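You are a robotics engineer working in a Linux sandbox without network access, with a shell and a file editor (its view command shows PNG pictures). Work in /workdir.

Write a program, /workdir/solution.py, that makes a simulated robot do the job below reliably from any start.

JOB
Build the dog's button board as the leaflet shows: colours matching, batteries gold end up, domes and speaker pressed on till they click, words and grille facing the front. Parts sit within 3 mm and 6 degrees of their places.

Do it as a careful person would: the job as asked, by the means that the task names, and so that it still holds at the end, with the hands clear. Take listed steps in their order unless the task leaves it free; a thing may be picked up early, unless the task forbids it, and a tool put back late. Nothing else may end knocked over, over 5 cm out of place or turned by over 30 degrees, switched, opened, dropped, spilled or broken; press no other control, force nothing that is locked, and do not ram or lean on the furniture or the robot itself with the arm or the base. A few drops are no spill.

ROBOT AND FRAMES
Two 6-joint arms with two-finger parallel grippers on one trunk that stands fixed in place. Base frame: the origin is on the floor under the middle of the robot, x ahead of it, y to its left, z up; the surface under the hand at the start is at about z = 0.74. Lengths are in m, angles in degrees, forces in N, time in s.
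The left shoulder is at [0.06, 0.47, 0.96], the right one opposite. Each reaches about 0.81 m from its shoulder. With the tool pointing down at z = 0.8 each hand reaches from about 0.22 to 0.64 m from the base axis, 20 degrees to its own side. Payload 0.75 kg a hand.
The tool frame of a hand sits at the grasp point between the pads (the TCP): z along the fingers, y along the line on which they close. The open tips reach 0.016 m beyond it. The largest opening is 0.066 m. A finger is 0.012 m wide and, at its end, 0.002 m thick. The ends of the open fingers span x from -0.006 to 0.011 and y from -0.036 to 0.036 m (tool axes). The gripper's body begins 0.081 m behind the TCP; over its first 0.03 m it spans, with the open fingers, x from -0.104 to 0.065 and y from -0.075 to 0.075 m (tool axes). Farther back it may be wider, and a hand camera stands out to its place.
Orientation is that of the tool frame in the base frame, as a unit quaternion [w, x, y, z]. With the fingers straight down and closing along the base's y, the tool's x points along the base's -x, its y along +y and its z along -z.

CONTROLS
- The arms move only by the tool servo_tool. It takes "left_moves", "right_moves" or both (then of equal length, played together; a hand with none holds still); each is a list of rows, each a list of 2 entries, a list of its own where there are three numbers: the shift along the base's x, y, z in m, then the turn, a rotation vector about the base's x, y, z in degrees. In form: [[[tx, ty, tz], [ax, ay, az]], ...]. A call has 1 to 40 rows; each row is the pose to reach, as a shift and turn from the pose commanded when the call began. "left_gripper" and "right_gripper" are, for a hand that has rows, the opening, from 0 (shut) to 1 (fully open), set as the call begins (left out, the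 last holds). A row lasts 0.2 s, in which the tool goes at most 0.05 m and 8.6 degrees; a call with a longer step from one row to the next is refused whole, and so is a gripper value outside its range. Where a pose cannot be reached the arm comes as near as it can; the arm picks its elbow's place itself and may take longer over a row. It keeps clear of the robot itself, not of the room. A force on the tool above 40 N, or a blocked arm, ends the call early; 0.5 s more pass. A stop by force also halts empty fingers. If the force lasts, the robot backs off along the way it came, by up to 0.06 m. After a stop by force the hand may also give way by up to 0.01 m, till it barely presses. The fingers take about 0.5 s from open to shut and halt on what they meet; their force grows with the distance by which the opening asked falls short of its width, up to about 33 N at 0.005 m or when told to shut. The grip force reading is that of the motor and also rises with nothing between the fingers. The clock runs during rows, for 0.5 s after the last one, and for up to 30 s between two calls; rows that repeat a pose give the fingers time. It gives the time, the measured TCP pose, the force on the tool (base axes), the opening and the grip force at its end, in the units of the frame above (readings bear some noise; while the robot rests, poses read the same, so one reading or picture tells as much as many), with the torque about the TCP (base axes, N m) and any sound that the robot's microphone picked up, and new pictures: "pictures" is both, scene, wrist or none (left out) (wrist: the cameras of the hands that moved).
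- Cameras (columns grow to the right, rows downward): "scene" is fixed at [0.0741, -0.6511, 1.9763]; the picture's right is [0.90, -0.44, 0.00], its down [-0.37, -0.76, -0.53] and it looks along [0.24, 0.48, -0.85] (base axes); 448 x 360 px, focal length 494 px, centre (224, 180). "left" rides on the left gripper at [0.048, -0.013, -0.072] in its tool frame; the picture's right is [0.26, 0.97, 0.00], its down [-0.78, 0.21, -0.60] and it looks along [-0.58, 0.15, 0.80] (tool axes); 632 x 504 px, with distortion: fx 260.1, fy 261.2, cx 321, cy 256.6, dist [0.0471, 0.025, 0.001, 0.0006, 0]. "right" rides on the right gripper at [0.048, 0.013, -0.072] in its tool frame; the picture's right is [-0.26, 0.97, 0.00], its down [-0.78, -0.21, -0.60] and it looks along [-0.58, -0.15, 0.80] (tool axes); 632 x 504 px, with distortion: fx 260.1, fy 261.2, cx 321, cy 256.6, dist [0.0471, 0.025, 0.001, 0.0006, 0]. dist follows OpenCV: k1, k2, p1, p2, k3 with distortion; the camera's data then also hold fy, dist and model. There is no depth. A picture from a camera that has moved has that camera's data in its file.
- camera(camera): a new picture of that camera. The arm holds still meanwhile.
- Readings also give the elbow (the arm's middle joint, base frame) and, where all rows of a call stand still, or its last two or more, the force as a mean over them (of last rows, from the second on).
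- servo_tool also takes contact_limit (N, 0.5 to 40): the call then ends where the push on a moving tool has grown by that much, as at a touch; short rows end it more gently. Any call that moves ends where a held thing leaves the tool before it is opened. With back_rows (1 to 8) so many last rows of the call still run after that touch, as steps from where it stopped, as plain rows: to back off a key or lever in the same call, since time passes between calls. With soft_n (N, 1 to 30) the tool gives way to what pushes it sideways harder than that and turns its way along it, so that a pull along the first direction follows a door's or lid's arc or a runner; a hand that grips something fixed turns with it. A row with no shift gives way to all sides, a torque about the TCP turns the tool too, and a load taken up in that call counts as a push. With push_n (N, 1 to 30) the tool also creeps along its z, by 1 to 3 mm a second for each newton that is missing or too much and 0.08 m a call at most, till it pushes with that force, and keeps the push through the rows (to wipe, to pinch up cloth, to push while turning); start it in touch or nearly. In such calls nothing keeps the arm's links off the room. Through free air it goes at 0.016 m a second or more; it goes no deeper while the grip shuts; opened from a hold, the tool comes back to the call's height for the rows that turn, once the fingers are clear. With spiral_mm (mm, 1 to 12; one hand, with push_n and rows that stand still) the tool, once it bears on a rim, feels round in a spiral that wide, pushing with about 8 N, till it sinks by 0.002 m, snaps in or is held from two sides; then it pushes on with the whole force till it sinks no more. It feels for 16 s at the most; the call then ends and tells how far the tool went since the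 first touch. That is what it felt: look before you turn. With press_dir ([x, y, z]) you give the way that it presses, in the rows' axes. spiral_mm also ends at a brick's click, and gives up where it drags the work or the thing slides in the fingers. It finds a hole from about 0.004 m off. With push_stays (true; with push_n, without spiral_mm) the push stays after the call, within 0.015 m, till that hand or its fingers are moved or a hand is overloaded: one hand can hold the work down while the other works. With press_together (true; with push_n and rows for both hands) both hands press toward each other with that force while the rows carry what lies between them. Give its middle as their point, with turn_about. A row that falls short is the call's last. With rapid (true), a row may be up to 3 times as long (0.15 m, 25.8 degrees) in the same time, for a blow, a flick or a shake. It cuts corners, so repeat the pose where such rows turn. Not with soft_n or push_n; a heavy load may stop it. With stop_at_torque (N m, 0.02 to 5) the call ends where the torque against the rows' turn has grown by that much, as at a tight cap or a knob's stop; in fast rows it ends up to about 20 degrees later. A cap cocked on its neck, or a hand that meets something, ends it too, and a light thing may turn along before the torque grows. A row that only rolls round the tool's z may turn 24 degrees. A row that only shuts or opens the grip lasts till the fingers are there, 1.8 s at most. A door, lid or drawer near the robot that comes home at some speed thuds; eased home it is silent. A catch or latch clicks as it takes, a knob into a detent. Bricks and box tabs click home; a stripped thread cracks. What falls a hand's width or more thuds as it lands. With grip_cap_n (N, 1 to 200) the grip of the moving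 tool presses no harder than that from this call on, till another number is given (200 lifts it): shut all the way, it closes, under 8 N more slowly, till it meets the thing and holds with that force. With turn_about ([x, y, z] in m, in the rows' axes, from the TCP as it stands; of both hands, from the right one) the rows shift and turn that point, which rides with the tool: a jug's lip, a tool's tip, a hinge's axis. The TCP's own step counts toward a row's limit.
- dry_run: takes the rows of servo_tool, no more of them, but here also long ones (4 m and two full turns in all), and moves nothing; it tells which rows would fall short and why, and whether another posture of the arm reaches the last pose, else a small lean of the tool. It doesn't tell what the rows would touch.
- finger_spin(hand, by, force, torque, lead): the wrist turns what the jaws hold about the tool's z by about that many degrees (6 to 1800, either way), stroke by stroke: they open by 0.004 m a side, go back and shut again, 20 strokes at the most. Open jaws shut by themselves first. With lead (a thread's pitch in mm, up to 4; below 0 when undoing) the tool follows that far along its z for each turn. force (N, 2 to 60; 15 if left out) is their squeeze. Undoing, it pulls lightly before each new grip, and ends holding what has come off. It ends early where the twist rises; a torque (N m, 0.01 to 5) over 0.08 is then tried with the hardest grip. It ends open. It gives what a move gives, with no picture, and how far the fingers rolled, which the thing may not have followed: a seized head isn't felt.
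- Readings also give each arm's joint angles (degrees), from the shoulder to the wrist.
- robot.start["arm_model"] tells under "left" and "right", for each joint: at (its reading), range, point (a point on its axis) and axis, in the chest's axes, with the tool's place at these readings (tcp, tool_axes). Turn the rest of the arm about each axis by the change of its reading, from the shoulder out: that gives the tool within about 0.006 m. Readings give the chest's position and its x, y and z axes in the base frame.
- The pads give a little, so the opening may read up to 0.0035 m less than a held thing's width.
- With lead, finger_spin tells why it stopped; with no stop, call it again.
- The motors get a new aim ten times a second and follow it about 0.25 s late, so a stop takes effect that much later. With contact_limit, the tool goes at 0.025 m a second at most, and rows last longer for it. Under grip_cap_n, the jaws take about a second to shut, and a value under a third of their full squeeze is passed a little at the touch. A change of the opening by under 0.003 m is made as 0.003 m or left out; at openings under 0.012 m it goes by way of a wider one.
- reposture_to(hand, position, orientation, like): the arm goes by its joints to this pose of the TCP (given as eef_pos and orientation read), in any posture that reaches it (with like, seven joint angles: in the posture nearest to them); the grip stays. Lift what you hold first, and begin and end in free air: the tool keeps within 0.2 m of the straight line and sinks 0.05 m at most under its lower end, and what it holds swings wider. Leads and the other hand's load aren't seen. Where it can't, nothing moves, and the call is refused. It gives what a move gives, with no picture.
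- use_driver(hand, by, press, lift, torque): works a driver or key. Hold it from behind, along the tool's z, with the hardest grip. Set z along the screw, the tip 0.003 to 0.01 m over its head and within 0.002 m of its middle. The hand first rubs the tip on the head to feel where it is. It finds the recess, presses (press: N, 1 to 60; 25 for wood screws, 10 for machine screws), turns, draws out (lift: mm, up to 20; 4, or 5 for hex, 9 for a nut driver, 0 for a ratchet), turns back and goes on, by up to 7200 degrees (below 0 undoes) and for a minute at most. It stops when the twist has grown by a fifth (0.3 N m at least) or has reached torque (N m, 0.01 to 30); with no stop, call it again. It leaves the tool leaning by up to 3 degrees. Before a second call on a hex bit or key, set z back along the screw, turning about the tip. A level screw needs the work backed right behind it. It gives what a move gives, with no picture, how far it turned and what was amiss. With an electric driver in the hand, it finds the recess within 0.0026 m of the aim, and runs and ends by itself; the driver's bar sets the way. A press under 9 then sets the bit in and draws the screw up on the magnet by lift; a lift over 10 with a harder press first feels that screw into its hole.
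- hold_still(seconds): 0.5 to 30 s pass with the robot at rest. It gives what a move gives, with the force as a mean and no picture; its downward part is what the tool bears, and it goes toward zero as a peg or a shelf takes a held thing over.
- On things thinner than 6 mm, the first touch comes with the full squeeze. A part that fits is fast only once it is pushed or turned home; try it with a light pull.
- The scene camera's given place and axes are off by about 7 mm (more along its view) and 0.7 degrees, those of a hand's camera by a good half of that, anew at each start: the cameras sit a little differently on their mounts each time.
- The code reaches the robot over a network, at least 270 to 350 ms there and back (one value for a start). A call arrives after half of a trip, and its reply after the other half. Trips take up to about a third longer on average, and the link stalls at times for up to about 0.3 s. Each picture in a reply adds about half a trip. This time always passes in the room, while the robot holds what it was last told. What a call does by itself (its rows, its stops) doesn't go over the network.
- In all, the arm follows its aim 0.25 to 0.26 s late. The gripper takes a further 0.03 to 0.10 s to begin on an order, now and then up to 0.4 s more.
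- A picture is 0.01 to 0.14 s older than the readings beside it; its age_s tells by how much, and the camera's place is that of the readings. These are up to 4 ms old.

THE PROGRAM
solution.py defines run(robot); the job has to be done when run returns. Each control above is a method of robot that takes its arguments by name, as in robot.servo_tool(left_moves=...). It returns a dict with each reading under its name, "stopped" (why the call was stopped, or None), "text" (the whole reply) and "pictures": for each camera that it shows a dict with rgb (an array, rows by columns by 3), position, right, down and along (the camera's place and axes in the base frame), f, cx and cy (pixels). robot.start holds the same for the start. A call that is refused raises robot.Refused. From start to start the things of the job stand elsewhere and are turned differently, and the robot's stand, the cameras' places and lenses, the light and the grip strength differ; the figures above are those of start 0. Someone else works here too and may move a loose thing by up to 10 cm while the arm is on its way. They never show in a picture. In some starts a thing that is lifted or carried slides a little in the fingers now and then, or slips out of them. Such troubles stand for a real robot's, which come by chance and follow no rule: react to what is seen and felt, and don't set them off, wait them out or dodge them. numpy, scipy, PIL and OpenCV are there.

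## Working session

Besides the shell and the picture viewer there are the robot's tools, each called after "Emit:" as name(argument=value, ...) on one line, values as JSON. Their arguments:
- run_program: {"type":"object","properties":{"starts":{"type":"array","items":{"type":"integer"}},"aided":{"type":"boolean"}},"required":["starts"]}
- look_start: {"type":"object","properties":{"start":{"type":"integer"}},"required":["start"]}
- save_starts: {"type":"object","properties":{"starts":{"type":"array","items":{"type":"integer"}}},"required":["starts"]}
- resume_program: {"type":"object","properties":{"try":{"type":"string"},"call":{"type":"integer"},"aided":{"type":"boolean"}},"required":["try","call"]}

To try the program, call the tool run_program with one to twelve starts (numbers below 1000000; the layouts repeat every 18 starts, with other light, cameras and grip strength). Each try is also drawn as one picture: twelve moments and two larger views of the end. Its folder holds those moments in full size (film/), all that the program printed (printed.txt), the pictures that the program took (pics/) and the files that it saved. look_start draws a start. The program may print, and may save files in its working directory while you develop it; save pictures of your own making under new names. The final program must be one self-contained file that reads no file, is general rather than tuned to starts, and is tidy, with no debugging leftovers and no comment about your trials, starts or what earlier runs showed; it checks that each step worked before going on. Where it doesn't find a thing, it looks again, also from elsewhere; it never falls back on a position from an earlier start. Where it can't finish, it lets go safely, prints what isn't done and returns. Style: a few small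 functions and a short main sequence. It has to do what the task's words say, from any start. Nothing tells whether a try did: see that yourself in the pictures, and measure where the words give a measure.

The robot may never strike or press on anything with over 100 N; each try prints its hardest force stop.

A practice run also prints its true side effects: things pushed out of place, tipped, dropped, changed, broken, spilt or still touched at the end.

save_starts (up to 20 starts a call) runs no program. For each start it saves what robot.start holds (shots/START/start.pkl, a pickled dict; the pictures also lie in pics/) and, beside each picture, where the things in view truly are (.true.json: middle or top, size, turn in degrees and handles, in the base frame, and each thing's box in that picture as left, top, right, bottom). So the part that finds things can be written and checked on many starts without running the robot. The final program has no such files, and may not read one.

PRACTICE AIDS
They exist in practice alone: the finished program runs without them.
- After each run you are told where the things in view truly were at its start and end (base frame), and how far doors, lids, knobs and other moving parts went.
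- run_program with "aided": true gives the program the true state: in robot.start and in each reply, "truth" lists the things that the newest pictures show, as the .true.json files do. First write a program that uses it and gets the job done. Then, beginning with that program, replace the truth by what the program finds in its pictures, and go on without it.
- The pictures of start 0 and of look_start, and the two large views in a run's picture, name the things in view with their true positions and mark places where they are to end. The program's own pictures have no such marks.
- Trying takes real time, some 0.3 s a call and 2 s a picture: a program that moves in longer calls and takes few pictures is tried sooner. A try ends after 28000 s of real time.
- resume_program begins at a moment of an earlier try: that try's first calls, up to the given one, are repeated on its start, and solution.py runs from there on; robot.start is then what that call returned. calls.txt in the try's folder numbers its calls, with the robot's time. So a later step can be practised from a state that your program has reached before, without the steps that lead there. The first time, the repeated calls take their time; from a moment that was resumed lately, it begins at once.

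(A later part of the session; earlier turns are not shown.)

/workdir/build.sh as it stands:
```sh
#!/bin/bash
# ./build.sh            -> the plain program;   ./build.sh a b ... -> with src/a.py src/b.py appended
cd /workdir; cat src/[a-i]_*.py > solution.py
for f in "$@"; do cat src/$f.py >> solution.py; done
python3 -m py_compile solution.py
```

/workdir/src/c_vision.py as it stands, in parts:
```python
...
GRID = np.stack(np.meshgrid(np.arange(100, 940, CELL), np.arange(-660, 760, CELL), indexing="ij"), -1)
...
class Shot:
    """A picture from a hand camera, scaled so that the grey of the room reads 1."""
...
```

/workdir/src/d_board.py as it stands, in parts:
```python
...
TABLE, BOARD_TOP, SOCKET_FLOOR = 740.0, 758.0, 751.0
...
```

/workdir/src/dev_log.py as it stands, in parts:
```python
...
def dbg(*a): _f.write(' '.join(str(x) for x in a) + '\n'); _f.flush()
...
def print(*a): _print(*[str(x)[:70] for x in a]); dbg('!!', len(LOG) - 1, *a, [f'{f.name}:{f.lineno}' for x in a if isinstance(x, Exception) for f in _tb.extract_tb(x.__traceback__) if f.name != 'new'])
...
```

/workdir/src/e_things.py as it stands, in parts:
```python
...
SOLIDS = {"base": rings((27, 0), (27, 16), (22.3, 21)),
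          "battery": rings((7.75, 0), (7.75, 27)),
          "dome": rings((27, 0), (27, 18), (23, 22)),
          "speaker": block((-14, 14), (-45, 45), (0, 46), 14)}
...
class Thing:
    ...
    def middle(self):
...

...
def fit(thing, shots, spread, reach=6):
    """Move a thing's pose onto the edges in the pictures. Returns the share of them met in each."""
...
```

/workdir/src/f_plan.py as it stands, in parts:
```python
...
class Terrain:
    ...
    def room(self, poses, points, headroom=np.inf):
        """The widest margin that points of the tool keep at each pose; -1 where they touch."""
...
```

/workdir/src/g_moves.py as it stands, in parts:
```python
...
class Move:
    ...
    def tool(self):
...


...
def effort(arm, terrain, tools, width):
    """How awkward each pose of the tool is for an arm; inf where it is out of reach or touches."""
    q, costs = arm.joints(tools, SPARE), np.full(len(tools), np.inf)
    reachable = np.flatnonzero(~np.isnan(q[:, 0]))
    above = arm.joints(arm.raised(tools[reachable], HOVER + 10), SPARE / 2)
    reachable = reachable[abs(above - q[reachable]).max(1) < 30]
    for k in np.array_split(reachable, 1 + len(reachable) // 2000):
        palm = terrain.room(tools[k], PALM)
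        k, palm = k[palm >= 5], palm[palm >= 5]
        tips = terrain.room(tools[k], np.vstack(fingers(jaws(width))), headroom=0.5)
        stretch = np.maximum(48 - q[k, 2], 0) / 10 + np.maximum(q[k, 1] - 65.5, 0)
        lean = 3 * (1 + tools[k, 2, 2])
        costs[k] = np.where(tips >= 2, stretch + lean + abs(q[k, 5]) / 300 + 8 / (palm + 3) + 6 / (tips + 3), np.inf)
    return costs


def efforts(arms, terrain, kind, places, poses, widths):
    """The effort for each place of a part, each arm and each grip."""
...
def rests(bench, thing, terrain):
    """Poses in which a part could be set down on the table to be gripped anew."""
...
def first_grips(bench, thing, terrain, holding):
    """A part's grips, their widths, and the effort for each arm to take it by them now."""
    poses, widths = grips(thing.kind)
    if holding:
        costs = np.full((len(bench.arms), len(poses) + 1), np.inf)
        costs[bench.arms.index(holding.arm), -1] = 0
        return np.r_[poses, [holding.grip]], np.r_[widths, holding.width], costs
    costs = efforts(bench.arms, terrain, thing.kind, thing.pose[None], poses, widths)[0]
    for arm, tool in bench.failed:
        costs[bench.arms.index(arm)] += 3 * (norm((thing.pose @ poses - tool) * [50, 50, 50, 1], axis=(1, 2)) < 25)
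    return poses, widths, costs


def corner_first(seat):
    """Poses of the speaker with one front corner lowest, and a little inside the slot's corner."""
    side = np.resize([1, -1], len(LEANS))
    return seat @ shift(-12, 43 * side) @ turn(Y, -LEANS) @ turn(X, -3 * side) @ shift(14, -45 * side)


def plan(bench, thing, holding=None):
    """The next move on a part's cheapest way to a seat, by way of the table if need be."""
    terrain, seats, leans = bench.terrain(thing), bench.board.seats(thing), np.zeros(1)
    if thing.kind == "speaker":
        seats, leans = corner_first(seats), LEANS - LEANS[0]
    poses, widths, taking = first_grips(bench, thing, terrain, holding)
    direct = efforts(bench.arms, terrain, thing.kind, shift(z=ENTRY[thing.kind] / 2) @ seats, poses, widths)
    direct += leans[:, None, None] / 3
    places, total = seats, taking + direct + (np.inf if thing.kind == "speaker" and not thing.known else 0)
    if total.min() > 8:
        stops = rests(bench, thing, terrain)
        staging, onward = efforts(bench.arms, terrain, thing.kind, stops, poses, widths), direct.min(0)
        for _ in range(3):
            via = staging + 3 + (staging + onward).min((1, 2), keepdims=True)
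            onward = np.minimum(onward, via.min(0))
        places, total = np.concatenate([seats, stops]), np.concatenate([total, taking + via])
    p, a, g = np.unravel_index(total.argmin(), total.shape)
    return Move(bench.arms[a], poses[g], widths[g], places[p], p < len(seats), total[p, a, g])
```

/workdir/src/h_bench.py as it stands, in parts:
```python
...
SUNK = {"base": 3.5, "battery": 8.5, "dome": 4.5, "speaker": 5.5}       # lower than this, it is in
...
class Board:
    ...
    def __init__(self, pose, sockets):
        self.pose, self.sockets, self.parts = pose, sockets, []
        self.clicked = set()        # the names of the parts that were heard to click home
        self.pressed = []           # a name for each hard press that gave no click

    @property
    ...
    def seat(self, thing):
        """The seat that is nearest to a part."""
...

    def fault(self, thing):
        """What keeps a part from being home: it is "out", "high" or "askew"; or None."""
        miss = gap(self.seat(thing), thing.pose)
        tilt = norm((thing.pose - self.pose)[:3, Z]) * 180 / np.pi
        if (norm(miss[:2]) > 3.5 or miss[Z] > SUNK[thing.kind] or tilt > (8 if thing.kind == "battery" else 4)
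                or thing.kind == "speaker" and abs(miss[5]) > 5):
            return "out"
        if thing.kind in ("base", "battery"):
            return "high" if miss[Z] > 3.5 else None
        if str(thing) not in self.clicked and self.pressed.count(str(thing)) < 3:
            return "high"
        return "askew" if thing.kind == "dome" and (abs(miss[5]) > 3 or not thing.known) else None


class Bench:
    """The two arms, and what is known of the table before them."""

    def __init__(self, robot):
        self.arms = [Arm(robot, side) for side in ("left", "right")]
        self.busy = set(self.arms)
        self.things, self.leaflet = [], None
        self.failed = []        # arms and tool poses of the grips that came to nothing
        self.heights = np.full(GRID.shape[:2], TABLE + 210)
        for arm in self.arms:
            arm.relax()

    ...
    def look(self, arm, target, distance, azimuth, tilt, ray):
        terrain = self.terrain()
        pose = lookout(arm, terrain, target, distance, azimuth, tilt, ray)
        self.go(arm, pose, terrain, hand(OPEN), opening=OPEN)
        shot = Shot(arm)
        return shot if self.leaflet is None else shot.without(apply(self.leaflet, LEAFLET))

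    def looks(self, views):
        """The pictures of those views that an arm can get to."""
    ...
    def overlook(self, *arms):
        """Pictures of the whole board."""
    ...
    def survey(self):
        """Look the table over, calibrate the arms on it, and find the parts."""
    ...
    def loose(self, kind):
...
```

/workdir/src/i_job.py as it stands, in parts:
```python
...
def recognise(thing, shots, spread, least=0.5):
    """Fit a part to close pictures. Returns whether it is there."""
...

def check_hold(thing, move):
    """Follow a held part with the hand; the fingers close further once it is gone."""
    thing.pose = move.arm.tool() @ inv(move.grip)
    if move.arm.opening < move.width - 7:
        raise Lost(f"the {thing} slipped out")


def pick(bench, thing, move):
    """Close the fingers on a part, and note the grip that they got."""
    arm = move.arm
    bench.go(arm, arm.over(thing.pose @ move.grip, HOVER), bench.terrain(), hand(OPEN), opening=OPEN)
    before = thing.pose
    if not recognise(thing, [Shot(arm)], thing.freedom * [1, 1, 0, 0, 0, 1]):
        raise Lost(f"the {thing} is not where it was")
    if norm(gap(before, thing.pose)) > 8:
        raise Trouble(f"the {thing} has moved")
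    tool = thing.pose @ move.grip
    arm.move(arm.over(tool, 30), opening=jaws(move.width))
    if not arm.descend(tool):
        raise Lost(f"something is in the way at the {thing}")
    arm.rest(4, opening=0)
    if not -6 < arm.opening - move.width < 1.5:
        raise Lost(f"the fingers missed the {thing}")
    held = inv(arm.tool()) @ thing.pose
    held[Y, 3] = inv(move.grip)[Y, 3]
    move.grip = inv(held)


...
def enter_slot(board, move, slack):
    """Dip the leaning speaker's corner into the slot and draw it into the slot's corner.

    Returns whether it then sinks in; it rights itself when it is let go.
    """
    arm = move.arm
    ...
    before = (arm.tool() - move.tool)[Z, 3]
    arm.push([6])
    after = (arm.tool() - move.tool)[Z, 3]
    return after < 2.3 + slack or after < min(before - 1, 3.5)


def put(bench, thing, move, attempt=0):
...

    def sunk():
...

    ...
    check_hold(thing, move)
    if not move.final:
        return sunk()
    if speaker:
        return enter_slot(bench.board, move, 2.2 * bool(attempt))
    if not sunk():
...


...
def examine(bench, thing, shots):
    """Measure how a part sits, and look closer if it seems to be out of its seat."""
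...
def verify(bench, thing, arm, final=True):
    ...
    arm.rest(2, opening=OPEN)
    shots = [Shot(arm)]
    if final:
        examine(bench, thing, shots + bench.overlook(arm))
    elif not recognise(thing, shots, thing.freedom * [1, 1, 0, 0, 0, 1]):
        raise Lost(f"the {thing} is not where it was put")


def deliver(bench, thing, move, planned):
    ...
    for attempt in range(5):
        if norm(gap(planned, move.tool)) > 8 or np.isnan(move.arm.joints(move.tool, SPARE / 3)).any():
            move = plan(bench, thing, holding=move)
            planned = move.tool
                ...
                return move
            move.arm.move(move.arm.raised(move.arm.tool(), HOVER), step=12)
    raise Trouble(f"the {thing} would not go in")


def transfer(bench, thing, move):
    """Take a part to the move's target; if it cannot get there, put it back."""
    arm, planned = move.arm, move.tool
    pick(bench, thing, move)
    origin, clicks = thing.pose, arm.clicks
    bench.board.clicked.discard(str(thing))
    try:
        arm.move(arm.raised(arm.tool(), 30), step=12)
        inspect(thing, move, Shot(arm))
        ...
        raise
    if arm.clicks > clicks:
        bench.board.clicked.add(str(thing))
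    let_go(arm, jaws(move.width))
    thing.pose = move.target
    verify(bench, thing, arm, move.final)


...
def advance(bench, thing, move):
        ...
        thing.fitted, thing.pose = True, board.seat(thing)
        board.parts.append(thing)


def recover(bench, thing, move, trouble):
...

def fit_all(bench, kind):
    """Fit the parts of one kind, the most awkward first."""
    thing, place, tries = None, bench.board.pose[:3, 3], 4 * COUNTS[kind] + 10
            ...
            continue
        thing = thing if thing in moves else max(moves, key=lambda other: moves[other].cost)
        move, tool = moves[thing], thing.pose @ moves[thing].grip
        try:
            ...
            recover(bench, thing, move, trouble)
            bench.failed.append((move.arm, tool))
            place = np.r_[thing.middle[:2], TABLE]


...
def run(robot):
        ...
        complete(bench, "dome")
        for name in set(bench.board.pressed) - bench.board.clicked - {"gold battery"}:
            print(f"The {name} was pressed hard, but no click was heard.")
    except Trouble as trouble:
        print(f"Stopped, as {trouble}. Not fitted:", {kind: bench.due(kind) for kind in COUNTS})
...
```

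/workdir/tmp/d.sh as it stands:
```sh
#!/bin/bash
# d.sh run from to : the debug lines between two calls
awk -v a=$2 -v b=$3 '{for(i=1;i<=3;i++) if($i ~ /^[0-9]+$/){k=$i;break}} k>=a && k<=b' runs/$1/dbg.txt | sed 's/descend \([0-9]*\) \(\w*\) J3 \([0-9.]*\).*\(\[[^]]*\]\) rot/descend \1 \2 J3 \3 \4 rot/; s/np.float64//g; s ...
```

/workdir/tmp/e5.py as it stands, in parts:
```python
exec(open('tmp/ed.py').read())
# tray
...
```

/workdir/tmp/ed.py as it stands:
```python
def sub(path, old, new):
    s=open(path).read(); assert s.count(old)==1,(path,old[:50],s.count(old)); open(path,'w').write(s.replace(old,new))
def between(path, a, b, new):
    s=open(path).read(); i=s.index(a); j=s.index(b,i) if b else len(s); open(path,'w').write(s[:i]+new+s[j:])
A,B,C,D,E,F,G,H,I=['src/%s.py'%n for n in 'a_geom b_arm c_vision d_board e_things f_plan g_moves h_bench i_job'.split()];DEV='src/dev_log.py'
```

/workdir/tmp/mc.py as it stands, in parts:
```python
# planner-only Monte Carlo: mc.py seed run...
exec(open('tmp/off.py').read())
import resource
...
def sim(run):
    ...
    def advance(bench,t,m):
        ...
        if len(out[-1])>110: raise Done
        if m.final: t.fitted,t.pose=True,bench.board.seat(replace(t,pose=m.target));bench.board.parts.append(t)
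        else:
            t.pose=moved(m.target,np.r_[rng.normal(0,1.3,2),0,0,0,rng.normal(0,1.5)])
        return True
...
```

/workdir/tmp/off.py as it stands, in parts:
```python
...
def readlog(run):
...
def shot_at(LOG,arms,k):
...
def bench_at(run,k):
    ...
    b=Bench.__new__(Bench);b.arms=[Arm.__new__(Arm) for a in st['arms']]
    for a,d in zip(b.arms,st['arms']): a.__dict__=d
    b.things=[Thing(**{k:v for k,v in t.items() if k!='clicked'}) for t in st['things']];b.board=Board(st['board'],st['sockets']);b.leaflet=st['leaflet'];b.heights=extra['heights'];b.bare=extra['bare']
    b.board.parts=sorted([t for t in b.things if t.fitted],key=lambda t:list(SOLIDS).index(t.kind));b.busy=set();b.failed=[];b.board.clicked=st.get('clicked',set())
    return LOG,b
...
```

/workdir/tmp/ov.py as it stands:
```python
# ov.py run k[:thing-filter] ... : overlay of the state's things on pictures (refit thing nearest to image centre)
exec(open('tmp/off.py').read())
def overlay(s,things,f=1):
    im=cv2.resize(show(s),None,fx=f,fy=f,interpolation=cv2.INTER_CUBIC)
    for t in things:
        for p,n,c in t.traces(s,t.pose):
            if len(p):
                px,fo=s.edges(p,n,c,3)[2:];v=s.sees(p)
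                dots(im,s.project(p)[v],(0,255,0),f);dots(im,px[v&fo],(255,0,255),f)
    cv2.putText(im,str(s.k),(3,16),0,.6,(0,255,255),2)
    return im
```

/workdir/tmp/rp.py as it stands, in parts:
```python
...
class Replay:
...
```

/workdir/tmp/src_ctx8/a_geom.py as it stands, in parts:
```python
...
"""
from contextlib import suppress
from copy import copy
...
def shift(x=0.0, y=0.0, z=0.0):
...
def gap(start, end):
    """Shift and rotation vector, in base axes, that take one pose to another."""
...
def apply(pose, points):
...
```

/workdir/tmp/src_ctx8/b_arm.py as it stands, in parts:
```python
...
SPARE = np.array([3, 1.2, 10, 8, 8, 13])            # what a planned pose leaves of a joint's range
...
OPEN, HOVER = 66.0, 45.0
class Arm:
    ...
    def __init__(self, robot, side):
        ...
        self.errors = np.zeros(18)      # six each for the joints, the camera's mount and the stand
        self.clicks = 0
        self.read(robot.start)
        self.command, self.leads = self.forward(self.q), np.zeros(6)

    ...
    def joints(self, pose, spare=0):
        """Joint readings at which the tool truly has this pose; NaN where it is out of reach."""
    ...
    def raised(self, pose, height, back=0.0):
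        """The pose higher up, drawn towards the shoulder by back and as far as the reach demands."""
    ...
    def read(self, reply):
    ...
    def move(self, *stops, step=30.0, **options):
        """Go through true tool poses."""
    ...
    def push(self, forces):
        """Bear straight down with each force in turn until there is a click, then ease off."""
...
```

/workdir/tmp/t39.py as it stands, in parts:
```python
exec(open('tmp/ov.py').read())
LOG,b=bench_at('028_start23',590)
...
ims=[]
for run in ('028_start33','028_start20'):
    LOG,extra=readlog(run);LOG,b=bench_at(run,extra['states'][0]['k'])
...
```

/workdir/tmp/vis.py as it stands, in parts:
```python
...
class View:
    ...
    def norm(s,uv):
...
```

```bash
cd /workdir; for d in runs/02[5-8]*; do grep -A9 -m1 "measure.*speaker" $d/dbg.txt | grep "measure.*speaker\|push" | head -2 | sed 's/measure [0-9]* white speaker//; s/push [0-9]* \[[^]]*\] went.*Fz/Fz/; s/ F .*//; s/true.*//; s/  */ /g' | tr '\n' ' '; echo ${d#*_}; done | grep True; python3 - <<'E'
import glob,re
Z={}
for f in glob.glob('/workdir/runs/02[5-8]*/dbg.txt'):
    st=False
    for l in open(f):
        if l.startswith('## ') and '->' in l: st='stage' in l
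        m=re.match(r'\s*(PUT|RIM) \d+ \w+ (\w+) \S+ \[([^]]*)\]',l)
        if m and st: Z.setdefault(m[2],[]).append(float(m[3].split()[2]))
for k,v in Z.items(): v.sort();print(k,len(v),v[:3],v[-8:])
E
```

```text
 True [-0.2 0.3 1.6 1.5 -0.8 0.6] high   Fz [13.4, 13.6, 5.7] start13
 True [-0.8 -0.6 2.9 0.8 -0.6 0.6] high   Fz [13.9, 17.8, 7.8] start4
 True [ 2.7 0.4 0.5 1.1 -5.9 2.3] out   True [ 0.2 0.3 0.6 0.3 -0.3 0.2] high  start15
 True [ 0.1 0. 1.4 0.6 -0.3 0.1] high   Fz [12.7, 5.1] start16
 True [ 1.2 -0.5 -0.2 -0.2 -1. -0.5] high   Fz [12.1, 6.0] start3
 True [-0.1 -1.1 -0.1 -0.2 0.5 -0.5] high   Fz [16.4, 8.2] start5
 True [-0.5 0.2 0.6 0.2 -0.4 -0.4] high   Fz [13.2, 18.3, 19.1, 6.2] start11
 True [ 2.2 -0.5 -0.6 0.1 -2.2 -0.5] high   Fz [12.3, 6.5] start14
 True [-0.7 0.2 0.5 0.3 0.6 0.3] high   Fz [15.8, 18.5, 23.6, 7.4] start17
 True [ 1.2 0.8 2.4 1.9 -3.1 1.5] high   Fz [15.7, 17.1, 5.2] start6
 True [ 0.8 -0.6 0.5 1.2 -0.8 -0. ] high   Fz [14.4, 18.3, 24.2, 3.8] start8
 True [-0.8 -0.1 1.1 0.6 0.5 0.5] high   Fz [13.6, 15.9, 5.4] start9
 True [ 0.7 0.4 0.3 0.1 -0.7 -0.4] high   Fz [13.2, 18.5, 19.1, 4.2] start18
 True [-0.1 -0.3 -0.2 -0.1 0.7 0.3] high   Fz [14.9, 17.3, 7.9] start19
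 True [-0. -0.2 0.1 -0.3 0.6 -0.2] high   Fz [15.5, 15.8, 7.7] start21
 True [-0.4 -0.1 3.2 1.1 -1. 0.6] high   Fz [13.6, 15.9, 5.1] start22
 True [-0.2 -0.8 0.1 -0.5 0.9 -0.4] high   Fz [16.2, 10.4] start23
 True [-0.1 0.4 1.6 0.8 -0.5 0.5] high   Fz [13.4, 15.4, 4.8] start28
 True [ 0.7 -0.7 0.5 1. -1.3 0.9] high   Fz [13.2, 14.2, 4.5] start30
 True [ 0.9 0.1 0.5 0.3 -1. 0.2] high   Fz [12.7, 19.0, 21.1, 6.3] start31
 True [ 2.5 -1.4 3.5 -1. -3. 4.1] high   Fz [12.9, 16.8, 23.1, 26.9, 1.6, 7.6, 5.9] start34
dome 76 [-1.8, -1.7, -1.5] [-0.1, -0.1, 0.0, -0.0, 0.1, 4.3, 4.6, 4.7]
speaker 8 [-2.4, -1.7, -1.4] [-2.4, -1.7, -1.4, -1.3, -1.0, -0.9, -0.2, 0.8]
battery 4 [-1.5, -1.5, -1.5] [-1.5, -1.5, -1.5, -1.2]
```

```bash
cd /workdir; cat > tmp/e6.py <<'E'
exec(open('tmp/ed.py').read())
sub(A,'from contextlib import suppress','from collections import Counter\nfrom contextlib import suppress')
sub(B,'''        self.clicks = 0
''','''        self.clicks = 0
        self.failed = []                # the tool's poses at the grips that came to nothing
''')
sub(G,'''costs[k] = np.where(tips >= 2, stretch + lean + abs(q[k, 5]) / 300 + 8 / (palm + 3) + 6 / (tips + 3), np.inf)
''','''cramp = np.where(tips >= 2, 8 / (palm + 3) + 6 / (tips + 3), np.inf)
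        doubt = sum(3 * (norm((tools[k] - tool) * [50, 50, 50, 1], axis=(1, 2)) < 25) for tool in arm.failed)
        costs[k] = stretch + lean + cramp + doubt + abs(q[k, 5]) / 300
''')
between(G,'''    costs = efforts(bench.arms, terrain, thing.kind, thing.pose[None], poses, widths)[0]''','def corner_first','''    return poses, widths, efforts(bench.arms, terrain, thing.kind, thing.pose[None], poses, widths)[0]


''')
between(G,'''    if total.min() > 8:''','''    p, a, g = np''','''    if total.min() > 8 and len(stops := rests(bench, thing, terrain)):
        staging, onward = efforts(bench.arms, terrain, thing.kind, stops, poses, widths), direct.min(0)
        middles = apply(stops, SOLIDS[thing.kind].mean(0, keepdims=True))[:, None]
        detour = 3 + sum(3 * (norm((middles - used)[..., :2], axis=-1) < 15) for used in bench.stops)
        for _ in range(3):
            via = staging + np.float32(detour) + (staging + onward).min((1, 2), keepdims=True)
            onward = np.minimum(onward, via.min(0))
        places, total = np.concatenate([seats, stops]), np.concatenate([np.float32(total), taking + via])
''')
sub(G,'costs = np.full((len(bench.arms), len(poses) + 1), np.inf)','costs = np.full((len(bench.arms), len(poses) + 1), np.inf, np.float32)')
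sub(H,'''        self.failed = []        # arms and tool poses of the grips that came to nothing
''','''        self.stops = []         # where parts were set down since the last one was fitted
''')
sub(H,'''        self.pressed = []           # a name for each hard press that gave no click
''','''        self.presses = Counter()    # how often each has been pressed since it was put on
''')
between(H,'''        miss = gap(self.seat(thing), thing.pose)
        tilt''','class Bench','''        miss, snaps = gap(self.seat(thing), thing.pose), thing.kind in ("dome", "speaker")
        tilt = norm((thing.pose - self.pose)[:3, Z]) * 180 / np.pi
        if norm(miss[:2]) > 3.5 or miss[Z] > SUNK[thing.kind] or tilt > (8 if thing.kind == "battery" else 4):
            return "out"
        if str(thing) not in self.clicked if snaps else miss[Z] > 3.5:
            cocked = thing.kind == "speaker" and (abs(miss[5]) > 2.8 or self.presses[str(thing)] and miss[Z] > 2.5)
            return "out" if cocked or self.presses[str(thing)] > 1 else "high"
        return "askew" if thing.kind == "dome" and (abs(miss[5]) > 3 or not thing.known) else None


''')
sub(I,'''    if arm.clicks > clicks:
        bench.board.clicked.add(str(thing))
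    else:
        bench.board.pressed.append(str(thing))
''','''    bench.board.presses[str(thing)] += 1
    if arm.clicks > clicks:
        bench.board.clicked.add(str(thing))
''')
sub(I,'''    bench.board.clicked.discard(str(thing))
''','''    bench.board.clicked.discard(str(thing))
    bench.board.presses[str(thing)] = 0
''')
sub(I,'''        for name in set(bench.board.pressed) - bench.board.clicked - {"gold battery"}:
            print(f"The {name} was pressed hard, but no click was heard.")
''','')
sub(I,'''def check_hold(''','''def sight(thing, shot):
    """Fit a loose part to a close picture, as it rested or else leaning on something."""
    start = thing.pose
    if recognise(thing, [shot], thing.freedom * [1, 1, 0, 0, 0, 1]):
        return True
    thing.pose = start
    return recognise(thing, [shot], np.maximum(thing.freedom, [0, 0, 4, 8, 8, 0]), 0.7)


def check_hold(''')
sub(I,'if not recognise(thing, [Shot(arm)], thing.freedom * [1, 1, 0, 0, 0, 1]):','if not sight(thing, Shot(arm)):')
sub(I,'''    shots = [Shot(arm)]
    if final:
        examine(bench, thing, shots + bench.overlook(arm))
    elif not recognise(thing, shots, thing.freedom * [1, 1, 0, 0, 0, 1]):''','''    shot = Shot(arm)
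    if final:
        examine(bench, thing, [shot] + bench.overlook(arm))
    elif not sight(thing, shot):''')
sub(I,'''    if not move.final:
        return sunk()
''','''    if not move.final:
        return (arm.tool() - move.tool)[Z, 3] < 3 + attempt
''')
sub(I,'''    arm.push([6])
    after =''','''    arm.push([6, 9])
    after =''')
sub(I,'''            move.arm.move(move.arm.raised(move.arm.tool(), HOVER), step=12)
    raise''','''            move.arm.move(move.arm.raised(move.arm.tool(), HOVER), step=12)
            if not move.final:
                bench.bare &= norm(GRID - thing.middle[:2], axis=-1) > 20
                move.cost = np.inf
    raise''')
sub(I,'''        if norm(gap(planned, move.tool)) > 8 or np.isnan(move.arm.joints(move.tool, SPARE / 3)).any():
''','''        strayed = norm(gap(planned, move.tool)) > 8 or np.isnan(move.arm.joints(move.tool, SPARE / 3)).any()
        if strayed or move.cost == np.inf:
''')
sub(I,'''        transfer(bench, thing, move)
    elif''','''        transfer(bench, thing, move)
        bench.stops.append(thing.middle)
    elif''')
sub(I,'''        board.parts.append(thing)
''','''        board.parts.append(thing)
        bench.stops.clear()
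''')
sub(I,'''        thing = thing if thing in moves else max(moves, key=lambda other: moves[other].cost)
''','''        thing = choose({other: move.cost for other, move in moves.items()}, thing)
''')
sub(I,'''def fit_all(bench, kind):
    """Fit the parts of one kind, the most awkward first."""''','''def choose(costs, last):
    """The part to go on with: the most awkward, unless that had better wait for more room."""
    fair = [thing for thing in costs if costs[thing] < 12] or [min(costs, key=costs.get)]
    return last if last in fair else max(fair, key=costs.get)


def fit_all(bench, kind):
    """Fit the parts of one kind."""''')
sub(I,'bench.failed.append((move.arm, tool))','move.arm.failed.append(tool)')
sub('tmp/off.py',"for a,d in zip(b.arms,st['arms']): a.__dict__=d","for a,d in zip(b.arms,st['arms']): a.__dict__=d;a.failed=[]")
sub('tmp/off.py',"b.failed=[];","b.stops=[];")
sub('tmp/mc.py',"bench.board.parts.append(t)","bench.board.parts.append(t);bench.stops.clear()")
sub('tmp/mc.py',"rng.normal(0,1.5)])","rng.normal(0,1.5)]);bench.stops.append(t.middle)")
E
python3 tmp/e6.py; cat > tmp/t40.py <<'E'
exec(open('tmp/ov.py').read())
LOG,_=readlog('028_start33')
for k0,k in ((518,571),(869,871),(934,936)):
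    _,b=bench_at('028_start33',k0);t=[t for t in b.things if str(t)=='green dome'][0]
    while not LOG[k][2].get('pictures'): k-=1
    if k0==518: t.pose=shift(289,-35,740)
    s=shot_at(LOG,b.arms,k);p=t.pose;print(k,sight(t,s),t.middle,t.pose[:3,2]*57,fit(replace(t),[s],t.freedom*0+.01))
E
python3 tmp/t40.py; cat tmp/R18 | xargs -n 9 -P 2 python3 tmp/mc.py 1
```

```text
571 True [288.3 -36.5 757.5] [-0.3 -1.  57. ] [1.]
869 False [288.4 -38.2 751. ] [ 0.  0. 57.] []
934 False [290.6 -35.9 751. ] [ 0.  0. 57.] []
start9 max 4 | max 3 | yR9 2 gR7 2 rR7 2 5 4 3  | wR9 4 
start7 max 3 | gL9 4 2 2 2 2 2  | yR9 4 gR8 3 5 3 3 3  | max 7
start18 max 5 | max 3 | max 4 | wR12 4 
start28 max 3 | gR9 4 2 2 2 2 2  | gR7 2 rR7 2 3 2 2 2  | wR9 4 
start11 max 3 | max 2 | max 4 | max 3
start19 max 2 | max 2 | yR10 8 gR9 5 rR9 5 4 3 3  | max 3
start30 max 3 | max 4 | yR8 2 gR7 2 rR7 2 3 3 3  | wR8 3 
start20 max 4 | max 3 | gR9 5 yR9 4 2 2 rR7 2 2  | wR11 4 
start31 max 3 | max 3 | rR7 2 gR7 2 3 2 2 2  | wL11 4 
start21 max 2 | max 3 | gR7 2 rR7 2 3 2 2 2  | max 3
start14 max 3 | max 2 | rR11 7 gR9 4 3 3 2 2  | max 3
start33 max 2 | max 3 | gR7 2 rR7 2 4 3 3 2  | wR8 3 
start22 max 3 | max 3 | 6 yR10 3 rR9 4 gR9 4 4 3  | max 4
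start23 max 2 | max 2 | gR8 3 4 3 2 2 2  | max 3
start34 max 3 | max 3 | gR9 5 4 2 rR8 3 2 2  | wR9 4 
start17 max 3 | max 2 | max 4 | max 4
MB 517 cpu 135
start6 max 3 | max 3 | yR9 3 gR8 4 rR8 3 3 3 3  | wR8 3 
start8 max 3 | max 3 | yR10 4 rR8 4 gR8 3 3 3 2  | max 6
MB 273 cpu 160
```

```bash
cd /workdir; sed -i 's/(869,871),(934,936)/(869,872),(934,937)/; s/k-=1/k+=1 if k==k0+1 else -1/' tmp/t40.py; python3 - <<'E'
exec(open('tmp/ov.py').read())
LOG,_=readlog('028_start33')
print([k for k in range(865,875) if LOG[k][2].get('pictures')],[k for k in range(930,940) if LOG[k][2].get('pictures')])
for k0 in (869,934):
    _,b=bench_at('028_start33',k0);t=[t for t in b.things if str(t)=='green dome'][0]
    k=[k for k in range(k0+1,k0+5) if LOG[k][2].get('pictures')][0]
    s=shot_at(LOG,b.arms,k);print(k,s.arm.side,s.arm.tool()[:3,3],t.middle,sight(t,s),t.middle,t.pose[:3,2]*57,fit(replace(t),[s],t.freedom*0+.01))
import tracemalloc
LOG,e=readlog('018_start7');_,b=bench_at('018_start7',e['states'][0]['k']);t=[t for t in b.loose('battery') if not t.upright][0]
tracemalloc.start();t0=time.process_time();plan(b,t);print(tracemalloc.get_traced_memory()[1]/1e6,time.process_time()-t0)
E
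python3 - <<'E'
import sys;sys.argv=['x']
exec(open('tmp/rp.py').read())
import tracemalloc
r=Replay('028_start33');b=Bench(r);tracemalloc.start();b.survey();print(tracemalloc.get_traced_memory()[1]/1e6)
im=np.zeros(b.bare.shape+(3,),np.uint8);im[...,1]=b.bare*110;im[...,2]=np.clip((b.heights-TABLE)*3+60*(b.heights>TABLE),0,255)
cv2.imwrite('tmp/a.png',cv2.resize(im[:260,130:560][::-1,::-1],None,fx=1.2,fy=1.2))
E
```

```text
[867, 869, 872] [930, 932, 934, 937]
872 left [291.1 -46.9 811.4] [288.4 -38.2 751. ] True [288.6 -36.5 756.3] [-5.6 -8.8 56. ] [0.9]
937 left [291.2 -41.1 805.3] [290.6 -35.9 751. ] True [288.8 -36.6 756.8] [-7.2 -7.9 56. ] [1.]
121.744458 4.0845072479999995
272.478216
```

View /workdir/tmp/a.png

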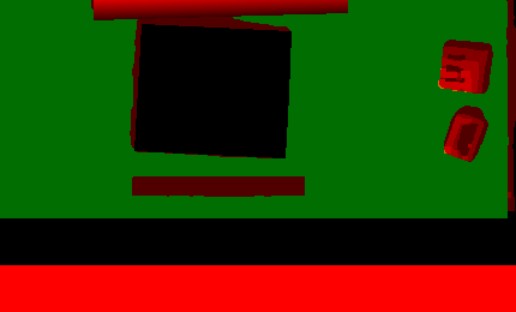

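```bash
cd /workdir; k=$(grep -m1 '!!' runs/028_start31/dbg.txt | awk '{print $2}'); W=150 tmp/d.sh 028_start31 $((k-45)) $((k+14)) | tail -14; echo; for k in $(grep '!!' runs/028_start30/dbg.txt | awk '{print $2}'); do W=150 tmp/d.sh 028_start30 $((k-20)) $((k+14)) | grep -v "measure\|board\|=>" | tail -8; echo; done
```

```text
 measure 857 purple dome True [ 1. -1.1 0.2 -1.3 1.3 -0. ] None 
 grille 865 False [0. 0. 1.] [-0.8 -0.6 0. ]
## 865 white speaker out left (339,-161) az-56 t40 J3 53 -> (491,285) az140 t-50 J3 126 stage 11.3 lean 90.0 cpu 125
 fit 868 white speaker [76.] [ 0.7 -1.7 0. 0. 0. 0.6]
 descend 877 True J3 52.0 [-0.6 -0.1 -1.2] rot [-0.2 0.3 0.1] Fz 3.2 open 59.8
 fit 880 white speaker [100.] [ 0.6 -0. 0.1 0.3 -0. -0.1]
 fit 882 white speaker [96.] [ 2.3 -1.8 0.9 0.2 -1.4 1.1]
 descend 890 True J3 125.0 [ 0.3 0.4 -2.4] rot [ 0.3 -0.7 -0.3] Fz 3.2 open 45.2
 PUT 890 white speaker (0,) [ 0.3 0.4 -2.4] [ 0.3 -0.7 -0.3]
 fit 895 white speaker [39.] [-0.1 1.9 0. 0. -0. 2.6]
!! 895 the white speaker is not where it was put ['fit_all:1595', 'advance:1546', 'transfer:1493', 'verify:1455']
 update 906 4 [6, 6, 6, 1] [('white speaker', ([499.4, 280.6, 785. ]), (0.0))] cpu 128
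 grille 908 True [-0.8 0.6 0. ] [0.6 0.8 0. ]
## 908 white speaker out left (506,290) az-127 t50 J3 65 -> (584,82) az92 t-37 J3 53 FINAL 4.8 lean 9.0 cpu 129

 fit 110 blue base [95. 93.] [-1.5 0.8 1.2 -0.3 -0.1 0. ]
## 110 red base out left (543,493) az-50 t-10 J3 78 -> (540,215) az-0 t-10 J3 48 FINAL 2.2 lean 0.0 cpu 84
 fit 112 red base [99.] [-0.1 0.1 0. 0. 0. 0. ]
 descend 120 True J3 78.0 [-0.2 0.1 -0.1] rot [-0.1 0.2 0.2] Fz 2.5 open 65.5
!! 121 the fingers missed the red base ['fit_all:1595', 'advance:1546', 'transfer:1474', 'pick:1345']
 update 132 4 [6, 6, 6, 1] [('gold battery', ([322.1, 93.6, 747.7]), (0.0))] cpu 86
## 132 red base out left (457,476) az20 t5 J3 114 -> (536,214) az-30 t5 J3 72 FINAL 2.2 lean 0.0 cpu 87
 fit 134 red base [96.] [-0.2 0.2 0. 0. 0. 0. ]

 fit 199 yellow base [ 90. 100.] [-1. 0.2 0.4 0.9 2.1 -0. ]
## 199 orange base out left (395,523) az-10 t0 J3 123 -> (458,136) az-40 t0 J3 73 FINAL 2.0 lean 0.0 cpu 88
 fit 201 orange base [88.] [ 0.2 -0.3 0. 0. 0. 0. ]
 descend 209 True J3 123.0 [-0.1 0.3 -0.9] rot [0. 0.1 0.1] Fz 3.2 open 65.8
!! 214 the orange base slipped out ['fit_all:1595', 'advance:1546', 'transfer:1483', 'check_hold:1327']
 update 225 4 [6, 6, 6, 1] [('gold battery', ([322.1, 93.6, 747.7]), (0.0))] cpu 91
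## 225 orange base out left (397,523) az60 t0 J3 123 -> (458,136) az-40 t0 J3 73 FINAL 2.1 lean 0.0 cpu 91
 fit 227 orange base [89.] [-0.2 0.3 0. 0. 0. 0. ]
```

```bash
cd /workdir; ./build.sh dev_log; rm -rf runs/00[2-9]*/pics runs/01*/pics runs/02[0-6]*/pics
```

```text
(no output)
```

Emit:
run_program(starts=[20,25,33,34,52,43], aided=true)

```text
start 20: the program ran to its end; ended at 1565 s after 968 calls; force stops 0; side effects: none; picture: runs/029_start20/film.png
truly, at the start (base frame, m): button board middle [0.501, 0.083, 0.749], turned -91.0 degrees; red button base middle [0.591, 0.268, 0.75], turned -88.0 degrees; short battery middle [0.317, 0.314, 0.753], turned 93.0 degrees; yellow button base middle [0.407, 0.283, 0.75], turned 134.0 degrees; short battery middle [0.559, 0.428, 0.753], turned 106.0 degrees; blue button base middle [0.768, 0.365, 0.75], turned 60.0 degrees; short battery middle [0.313, 0.145, 0.753], turned 177.0 degrees; green button base middle [0.493, 0.263, 0.75], turned -83.0 degrees; short battery middle [0.303, 0.078, 0.753], turned -134.0 degrees; orange button base middle [0.595, 0.355, 0.75], turned 132.0 degrees; short battery middle [0.377, -0.199, 0.753], turned 3.0 degrees; purple button base middle [0.398, 0.402, 0.75], turned -166.0 degrees; short battery middle [0.319, -0.239, 0.753], turned -137.0 degrees; red dome middle [0.436, -0.183, 0.751], turned -70.0 degrees; yellow dome middle [0.621, -0.2, 0.751], turned -104.0 degrees; blue dome middle [0.428, -0.097, 0.751], turned -80.0 degrees
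truly, at the end (base frame, m): button board middle [0.499, 0.082, 0.749], turned -91.0 degrees; red button base middle [0.517, 0.16, 0.761], turned -107.0 degrees; yellow button base middle [0.517, 0.082, 0.761], turned 122.0 degrees; blue button base middle [0.516, 0.003, 0.761], turned 17.0 degrees; green button base middle [0.44, 0.16, 0.761], turned -98.0 degrees; orange button base middle [0.438, 0.082, 0.761], turned 100.0 degrees; purple button base middle [0.438, 0.004, 0.761], turned 153.0 degrees; red dome middle [0.517, 0.16, 0.778], turned -90.0 degrees; yellow dome middle [0.517, 0.082, 0.778], turned -92.0 degrees; blue dome middle [0.516, 0.003, 0.778], turned -90.0 degrees; green dome middle [0.44, 0.16, 0.778], turned -91.0 degrees; orange dome middle [0.438, 0.082, 0.778], turned -93.0 degrees; purple dome middle [0.438, 0.004, 0.778], turned -89.0 degrees; little speaker middle [0.577, 0.081, 0.774], turned -91.0 degrees; forked post middle [0.475, 0.507, 0.796], turned -92.0 degrees; forked post middle [0.475, 0.567, 0.796], turned -84.0 degrees
fitted [6, 6, 6, 1] calls 969

start 25: the program ran to its end; ended at 3379 s after 1619 calls; force stops 0; side effects: wj yellow dome on the floor; picture: runs/029_start25/film.png
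truly, at the start (base frame, m): button board middle [0.52, 0.14, 0.749], turned -90.0 degrees; red button base middle [0.565, 0.33, 0.75], turned -47.0 degrees; short battery middle [0.347, 0.183, 0.757], turned -24.0 degrees; yellow button base middle [0.546, 0.431, 0.75], turned -88.0 degrees; short battery middle [0.391, 0.084, 0.753], turned -166.0 degrees; blue button base middle [0.703, 0.424, 0.75], turned -151.0 degrees; short battery middle [0.372, 0.322, 0.753], turned 6.0 degrees; green button base middle [0.357, 0.38, 0.75], turned -111.0 degrees; short battery middle [0.393, 0.153, 0.748], turned 87.0 degrees; orange button base middle [0.385, 0.48, 0.75], turned -173.0 degrees; short battery middle [0.321, 0.09, 0.753], turned 179.0 degrees; purple button base middle [0.456, 0.324, 0.75], turned -33.0 degrees; short battery middle [0.306, 0.014, 0.753], turned 6.0 degrees; red dome middle [0.424, -0.134, 0.751], turned -63.0 degrees; yellow dome middle [0.616, -0.143, 0.751], turned -133.0 degrees; blue dome middle [0.415, -0.053, 0.751], turned -89.0 degrees
truly, at the end (base frame, m): button board middle [0.519, 0.139, 0.749], turned -90.0 degrees; red button base middle [0.536, 0.218, 0.761], turned -67.0 degrees; yellow button base middle [0.536, 0.139, 0.761], turned -128.0 degrees; blue button base middle [0.537, 0.062, 0.761], turned -161.0 degrees; green button base middle [0.458, 0.217, 0.761], turned -123.0 degrees; orange button base middle [0.458, 0.139, 0.761], turned 147.0 degrees; purple button base middle [0.459, 0.06, 0.761], turned -53.0 degrees; red dome middle [0.536, 0.218, 0.778], turned -89.0 degrees; blue dome middle [0.537, 0.062, 0.778], turned -90.0 degrees; green dome middle [0.458, 0.217, 0.778], turned -90.0 degrees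; orange dome middle [0.458, 0.139, 0.778], turned -89.0 degrees; purple dome middle [0.459, 0.06, 0.778], turned -89.0 degrees; little speaker middle [0.346, -0.111, 0.763], turned -108.0 degrees; forked post middle [0.475, 0.557, 0.796], turned -92.0 degrees; forked post middle [0.475, 0.617, 0.796], turned -84.0 degrees; blue tube middle [0.43, 0.707, 0.786], turned -78.0 degrees
the yellow dome is not where it was put
Stopped, as not every dome could be fitted. Not fitted: {'base': 0, 'battery': 0, 'dome': 1, 'speaker': 1}
fitted [6, 6, 5, 0] calls 1620

start 33: the program ran to its end; ended at 1559 s after 941 calls; force stops 1, the hardest at 40 N; side effects: none; picture: runs/029_start33/film.png
truly, at the start (base frame, m): button board middle [0.468, 0.102, 0.749], turned -93.0 degrees; red button base middle [0.583, 0.388, 0.75], turned -73.0 degrees; short battery middle [0.421, 0.414, 0.753], turned 62.0 degrees; yellow button base middle [0.387, 0.28, 0.75], turned -105.0 degrees; short battery middle [0.47, 0.465, 0.753], turned 67.0 degrees; blue button base middle [0.485, 0.399, 0.75], turned 36.0 degrees; short battery middle [0.314, 0.352, 0.753], turned -99.0 degrees; green button base middle [0.501, 0.292, 0.75], turned -73.0 degrees; short battery middle [0.261, 0.008, 0.753], turned 102.0 degrees; orange button base middle [0.314, 0.455, 0.75], turned 63.0 degrees; short battery middle [0.31, -0.019, 0.757], turned 123.0 degrees; purple button base middle [0.386, 0.363, 0.75], turned -90.0 degrees; short battery middle [0.27, 0.093, 0.753], turned -140.0 degrees; red dome middle [0.358, -0.211, 0.751], turned -90.0 degrees; yellow dome middle [0.604, -0.197, 0.751], turned -136.0 degrees; blue dome middle [0.384, -0.112, 0.751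], turned -85.0 degrees
truly, at the end (base frame, m): button board middle [0.467, 0.101, 0.749], turned -93.0 degrees; red button base middle [0.49, 0.178, 0.761], turned -93.0 degrees; yellow button base middle [0.485, 0.099, 0.761], turned -108.0 degrees; blue button base middle [0.48, 0.022, 0.761], turned -8.0 degrees; green button base middle [0.412, 0.183, 0.761], turned -95.0 degrees; orange button base middle [0.407, 0.104, 0.761], turned 20.0 degrees; purple button base middle [0.402, 0.026, 0.761], turned -144.0 degrees; red dome middle [0.49, 0.178, 0.778], turned -90.0 degrees; yellow dome middle [0.485, 0.099, 0.778], turned -94.0 degrees; blue dome middle [0.48, 0.022, 0.778], turned -93.0 degrees; green dome middle [0.412, 0.183, 0.778], turned -94.0 degrees; orange dome middle [0.407, 0.104, 0.778], turned -94.0 degrees; purple dome middle [0.402, 0.026, 0.778], turned -93.0 degrees; little speaker middle [0.545, 0.097, 0.774], turned -93.0 degrees; forked post middle [0.425, 0.507, 0.796], turned -92.0 degrees; forked post middle [0.425, 0.567, 0.796], turned -84.0 degrees
the blue dome is not where it was
fitted [6, 6, 6, 1] calls 942

start 34: the program ran to its end; ended at 1683 s after 1002 calls; force stops 0; side effects: none; picture: runs/029_start34/film.png
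truly, at the start (base frame, m): button board middle [0.52, 0.047, 0.749], turned -92.0 degrees; red button base middle [0.598, 0.227, 0.75], turned -90.0 degrees; short battery middle [0.39, 0.259, 0.753], turned -21.0 degrees; yellow button base middle [0.463, 0.306, 0.75], turned 21.0 degrees; short battery middle [0.356, 0.322, 0.753], turned -174.0 degrees; blue button base middle [0.607, 0.336, 0.75], turned -34.0 degrees; short battery middle [0.327, 0.114, 0.753], turned 142.0 degrees; green button base middle [0.513, 0.227, 0.75], turned -90.0 degrees; short battery middle [0.335, -0.105, 0.753], turned -45.0 degrees; orange button base middle [0.403, 0.422, 0.75], turned -68.0 degrees; short battery middle [0.41, 0.201, 0.753], turned -9.0 degrees; purple button base middle [0.758, 0.353, 0.75], turned 80.0 degrees; short battery middle [0.364, -0.291, 0.753], turned 33.0 degrees; red dome middle [0.432, -0.246, 0.751], turned -68.0 degrees; yellow dome middle [0.611, -0.258, 0.751], turned -113.0 degrees; blue dome middle [0.427, -0.134, 0.751], turned -102.0 degrees
truly, at the end (base frame, m): button board middle [0.513, 0.053, 0.749], turned -91.0 degrees; red button base middle [0.531, 0.132, 0.761], turned -102.0 degrees; yellow button base middle [0.531, 0.054, 0.761], turned 5.0 degrees; blue button base middle [0.529, -0.025, 0.761], turned -94.0 degrees; green button base middle [0.454, 0.132, 0.761], turned -102.0 degrees; orange button base middle [0.452, 0.054, 0.761], turned 172.0 degrees; purple button base middle [0.451, -0.024, 0.761], turned 72.0 degrees; red dome middle [0.531, 0.132, 0.778], turned -90.0 degrees; yellow dome middle [0.531, 0.054, 0.778], turned -87.0 degrees; blue dome middle [0.529, -0.025, 0.778], turned -91.0 degrees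; green dome middle [0.454, 0.132, 0.778], turned -92.0 degrees; orange dome middle [0.452, 0.054, 0.778], turned -91.0 degrees; purple dome middle [0.451, -0.024, 0.778], turned -89.0 degrees; little speaker middle [0.628, 0.052, 0.769], turned -90.0 degrees; forked post middle [0.475, 0.457, 0.796], turned -92.0 degrees; forked post middle [0.475, 0.517, 0.796], turned -84.0 degrees
the purple base is not where it was
the white speaker is not in its seat
Stopped, as not every speaker could be fitted. Not fitted: {'base': 0, 'battery': 0, 'dome': 0, 'speaker': 1}
fitted [6, 6, 6, 0] calls 1003

start 52: the program ran to its end; ended at 1487 s after 926 calls; force stops 0; side effects: none; picture: runs/029_start52/film.png
truly, at the start (base frame, m): button board middle [0.52, 0.047, 0.749], turned -92.0 degrees; red button base middle [0.598, 0.227, 0.75], turned -90.0 degrees; short battery middle [0.39, 0.259, 0.753], turned -21.0 degrees; yellow button base middle [0.463, 0.306, 0.75], turned 21.0 degrees; short battery middle [0.356, 0.322, 0.753], turned -174.0 degrees; blue button base middle [0.607, 0.336, 0.75], turned -34.0 degrees; short battery middle [0.327, 0.114, 0.753], turned 142.0 degrees; green button base middle [0.513, 0.227, 0.75], turned -90.0 degrees; short battery middle [0.335, -0.105, 0.753], turned -45.0 degrees; orange button base middle [0.403, 0.422, 0.75], turned -68.0 degrees; short battery middle [0.41, 0.201, 0.753], turned -9.0 degrees; purple button base middle [0.758, 0.353, 0.75], turned 80.0 degrees; short battery middle [0.364, -0.291, 0.753], turned 33.0 degrees; red dome middle [0.432, -0.246, 0.751], turned -68.0 degrees; yellow dome middle [0.611, -0.258, 0.751], turned -113.0 degrees; blue dome middle [0.427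, -0.134, 0.751], turned -102.0 degrees
truly, at the end (base frame, m): button board middle [0.513, 0.053, 0.749], turned -91.0 degrees; red button base middle [0.532, 0.131, 0.761], turned -101.0 degrees; yellow button base middle [0.531, 0.052, 0.761], turned 2.0 degrees; blue button base middle [0.53, -0.026, 0.761], turned -94.0 degrees; green button base middle [0.454, 0.132, 0.761], turned -102.0 degrees; orange button base middle [0.453, 0.054, 0.761], turned -110.0 degrees; purple button base middle [0.451, -0.024, 0.761], turned 41.0 degrees; red dome middle [0.532, 0.131, 0.778], turned -92.0 degrees; yellow dome middle [0.531, 0.052, 0.778], turned -91.0 degrees; blue dome middle [0.53, -0.026, 0.778], turned -91.0 degrees; green dome middle [0.454, 0.132, 0.778], turned -91.0 degrees; orange dome middle [0.453, 0.054, 0.778], turned -90.0 degrees; purple dome middle [0.451, -0.024, 0.778], turned -90.0 degrees; little speaker middle [0.591, 0.052, 0.774], turned -91.0 degrees; forked post middle [0.475, 0.457, 0.796], turned -92.0 degrees; forked post middle [0.475, 0.517, 0.796], turned -84.0 degrees
fitted [6, 6, 6, 1] calls 927

start 43: the program ran to its end; ended at 1474 s after 907 calls; force stops 0; side effects: none; picture: runs/029_start43/film.png
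truly, at the start (base frame, m): button board middle [0.52, 0.14, 0.749], turned -90.0 degrees; red button base middle [0.565, 0.331, 0.75], turned -47.0 degrees; short battery middle [0.347, 0.183, 0.757], turned -24.0 degrees; yellow button base middle [0.546, 0.431, 0.75], turned -88.0 degrees; short battery middle [0.391, 0.084, 0.753], turned -166.0 degrees; blue button base middle [0.703, 0.424, 0.75], turned -151.0 degrees; short battery middle [0.372, 0.322, 0.753], turned 6.0 degrees; green button base middle [0.357, 0.38, 0.75], turned -111.0 degrees; short battery middle [0.392, 0.153, 0.748], turned 87.0 degrees; orange button base middle [0.385, 0.48, 0.75], turned -173.0 degrees; short battery middle [0.321, 0.09, 0.753], turned 179.0 degrees; purple button base middle [0.456, 0.325, 0.75], turned -33.0 degrees; short battery middle [0.306, 0.014, 0.753], turned 6.0 degrees; red dome middle [0.424, -0.134, 0.751], turned -63.0 degrees; yellow dome middle [0.616, -0.143, 0.751], turned -133.0 degrees; blue dome middle [0.415, -0.052, 0.751], turned -89.0 degrees
truly, at the end (base frame, m): button board middle [0.519, 0.14, 0.749], turned -90.0 degrees; red button base middle [0.537, 0.219, 0.761], turned -68.0 degrees; yellow button base middle [0.536, 0.141, 0.761], turned -125.0 degrees; blue button base middle [0.537, 0.063, 0.761], turned -164.0 degrees; green button base middle [0.459, 0.219, 0.761], turned -123.0 degrees; orange button base middle [0.459, 0.141, 0.761], turned 148.0 degrees; purple button base middle [0.459, 0.061, 0.761], turned -52.0 degrees; red dome middle [0.537, 0.219, 0.778], turned -90.0 degrees; yellow dome middle [0.536, 0.141, 0.778], turned -89.0 degrees; blue dome middle [0.537, 0.063, 0.778], turned -91.0 degrees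; green dome middle [0.459, 0.219, 0.778], turned -90.0 degrees; orange dome middle [0.459, 0.141, 0.778], turned -90.0 degrees; purple dome middle [0.459, 0.061, 0.778], turned -89.0 degrees; little speaker middle [0.597, 0.14, 0.774], turned -90.0 degrees; forked post middle [0.475, 0.558, 0.796], turned -92.0 degrees; forked post middle [0.475, 0.618, 0.796], turned -84.0 degrees
fitted [6, 6, 6, 1] calls 908
```

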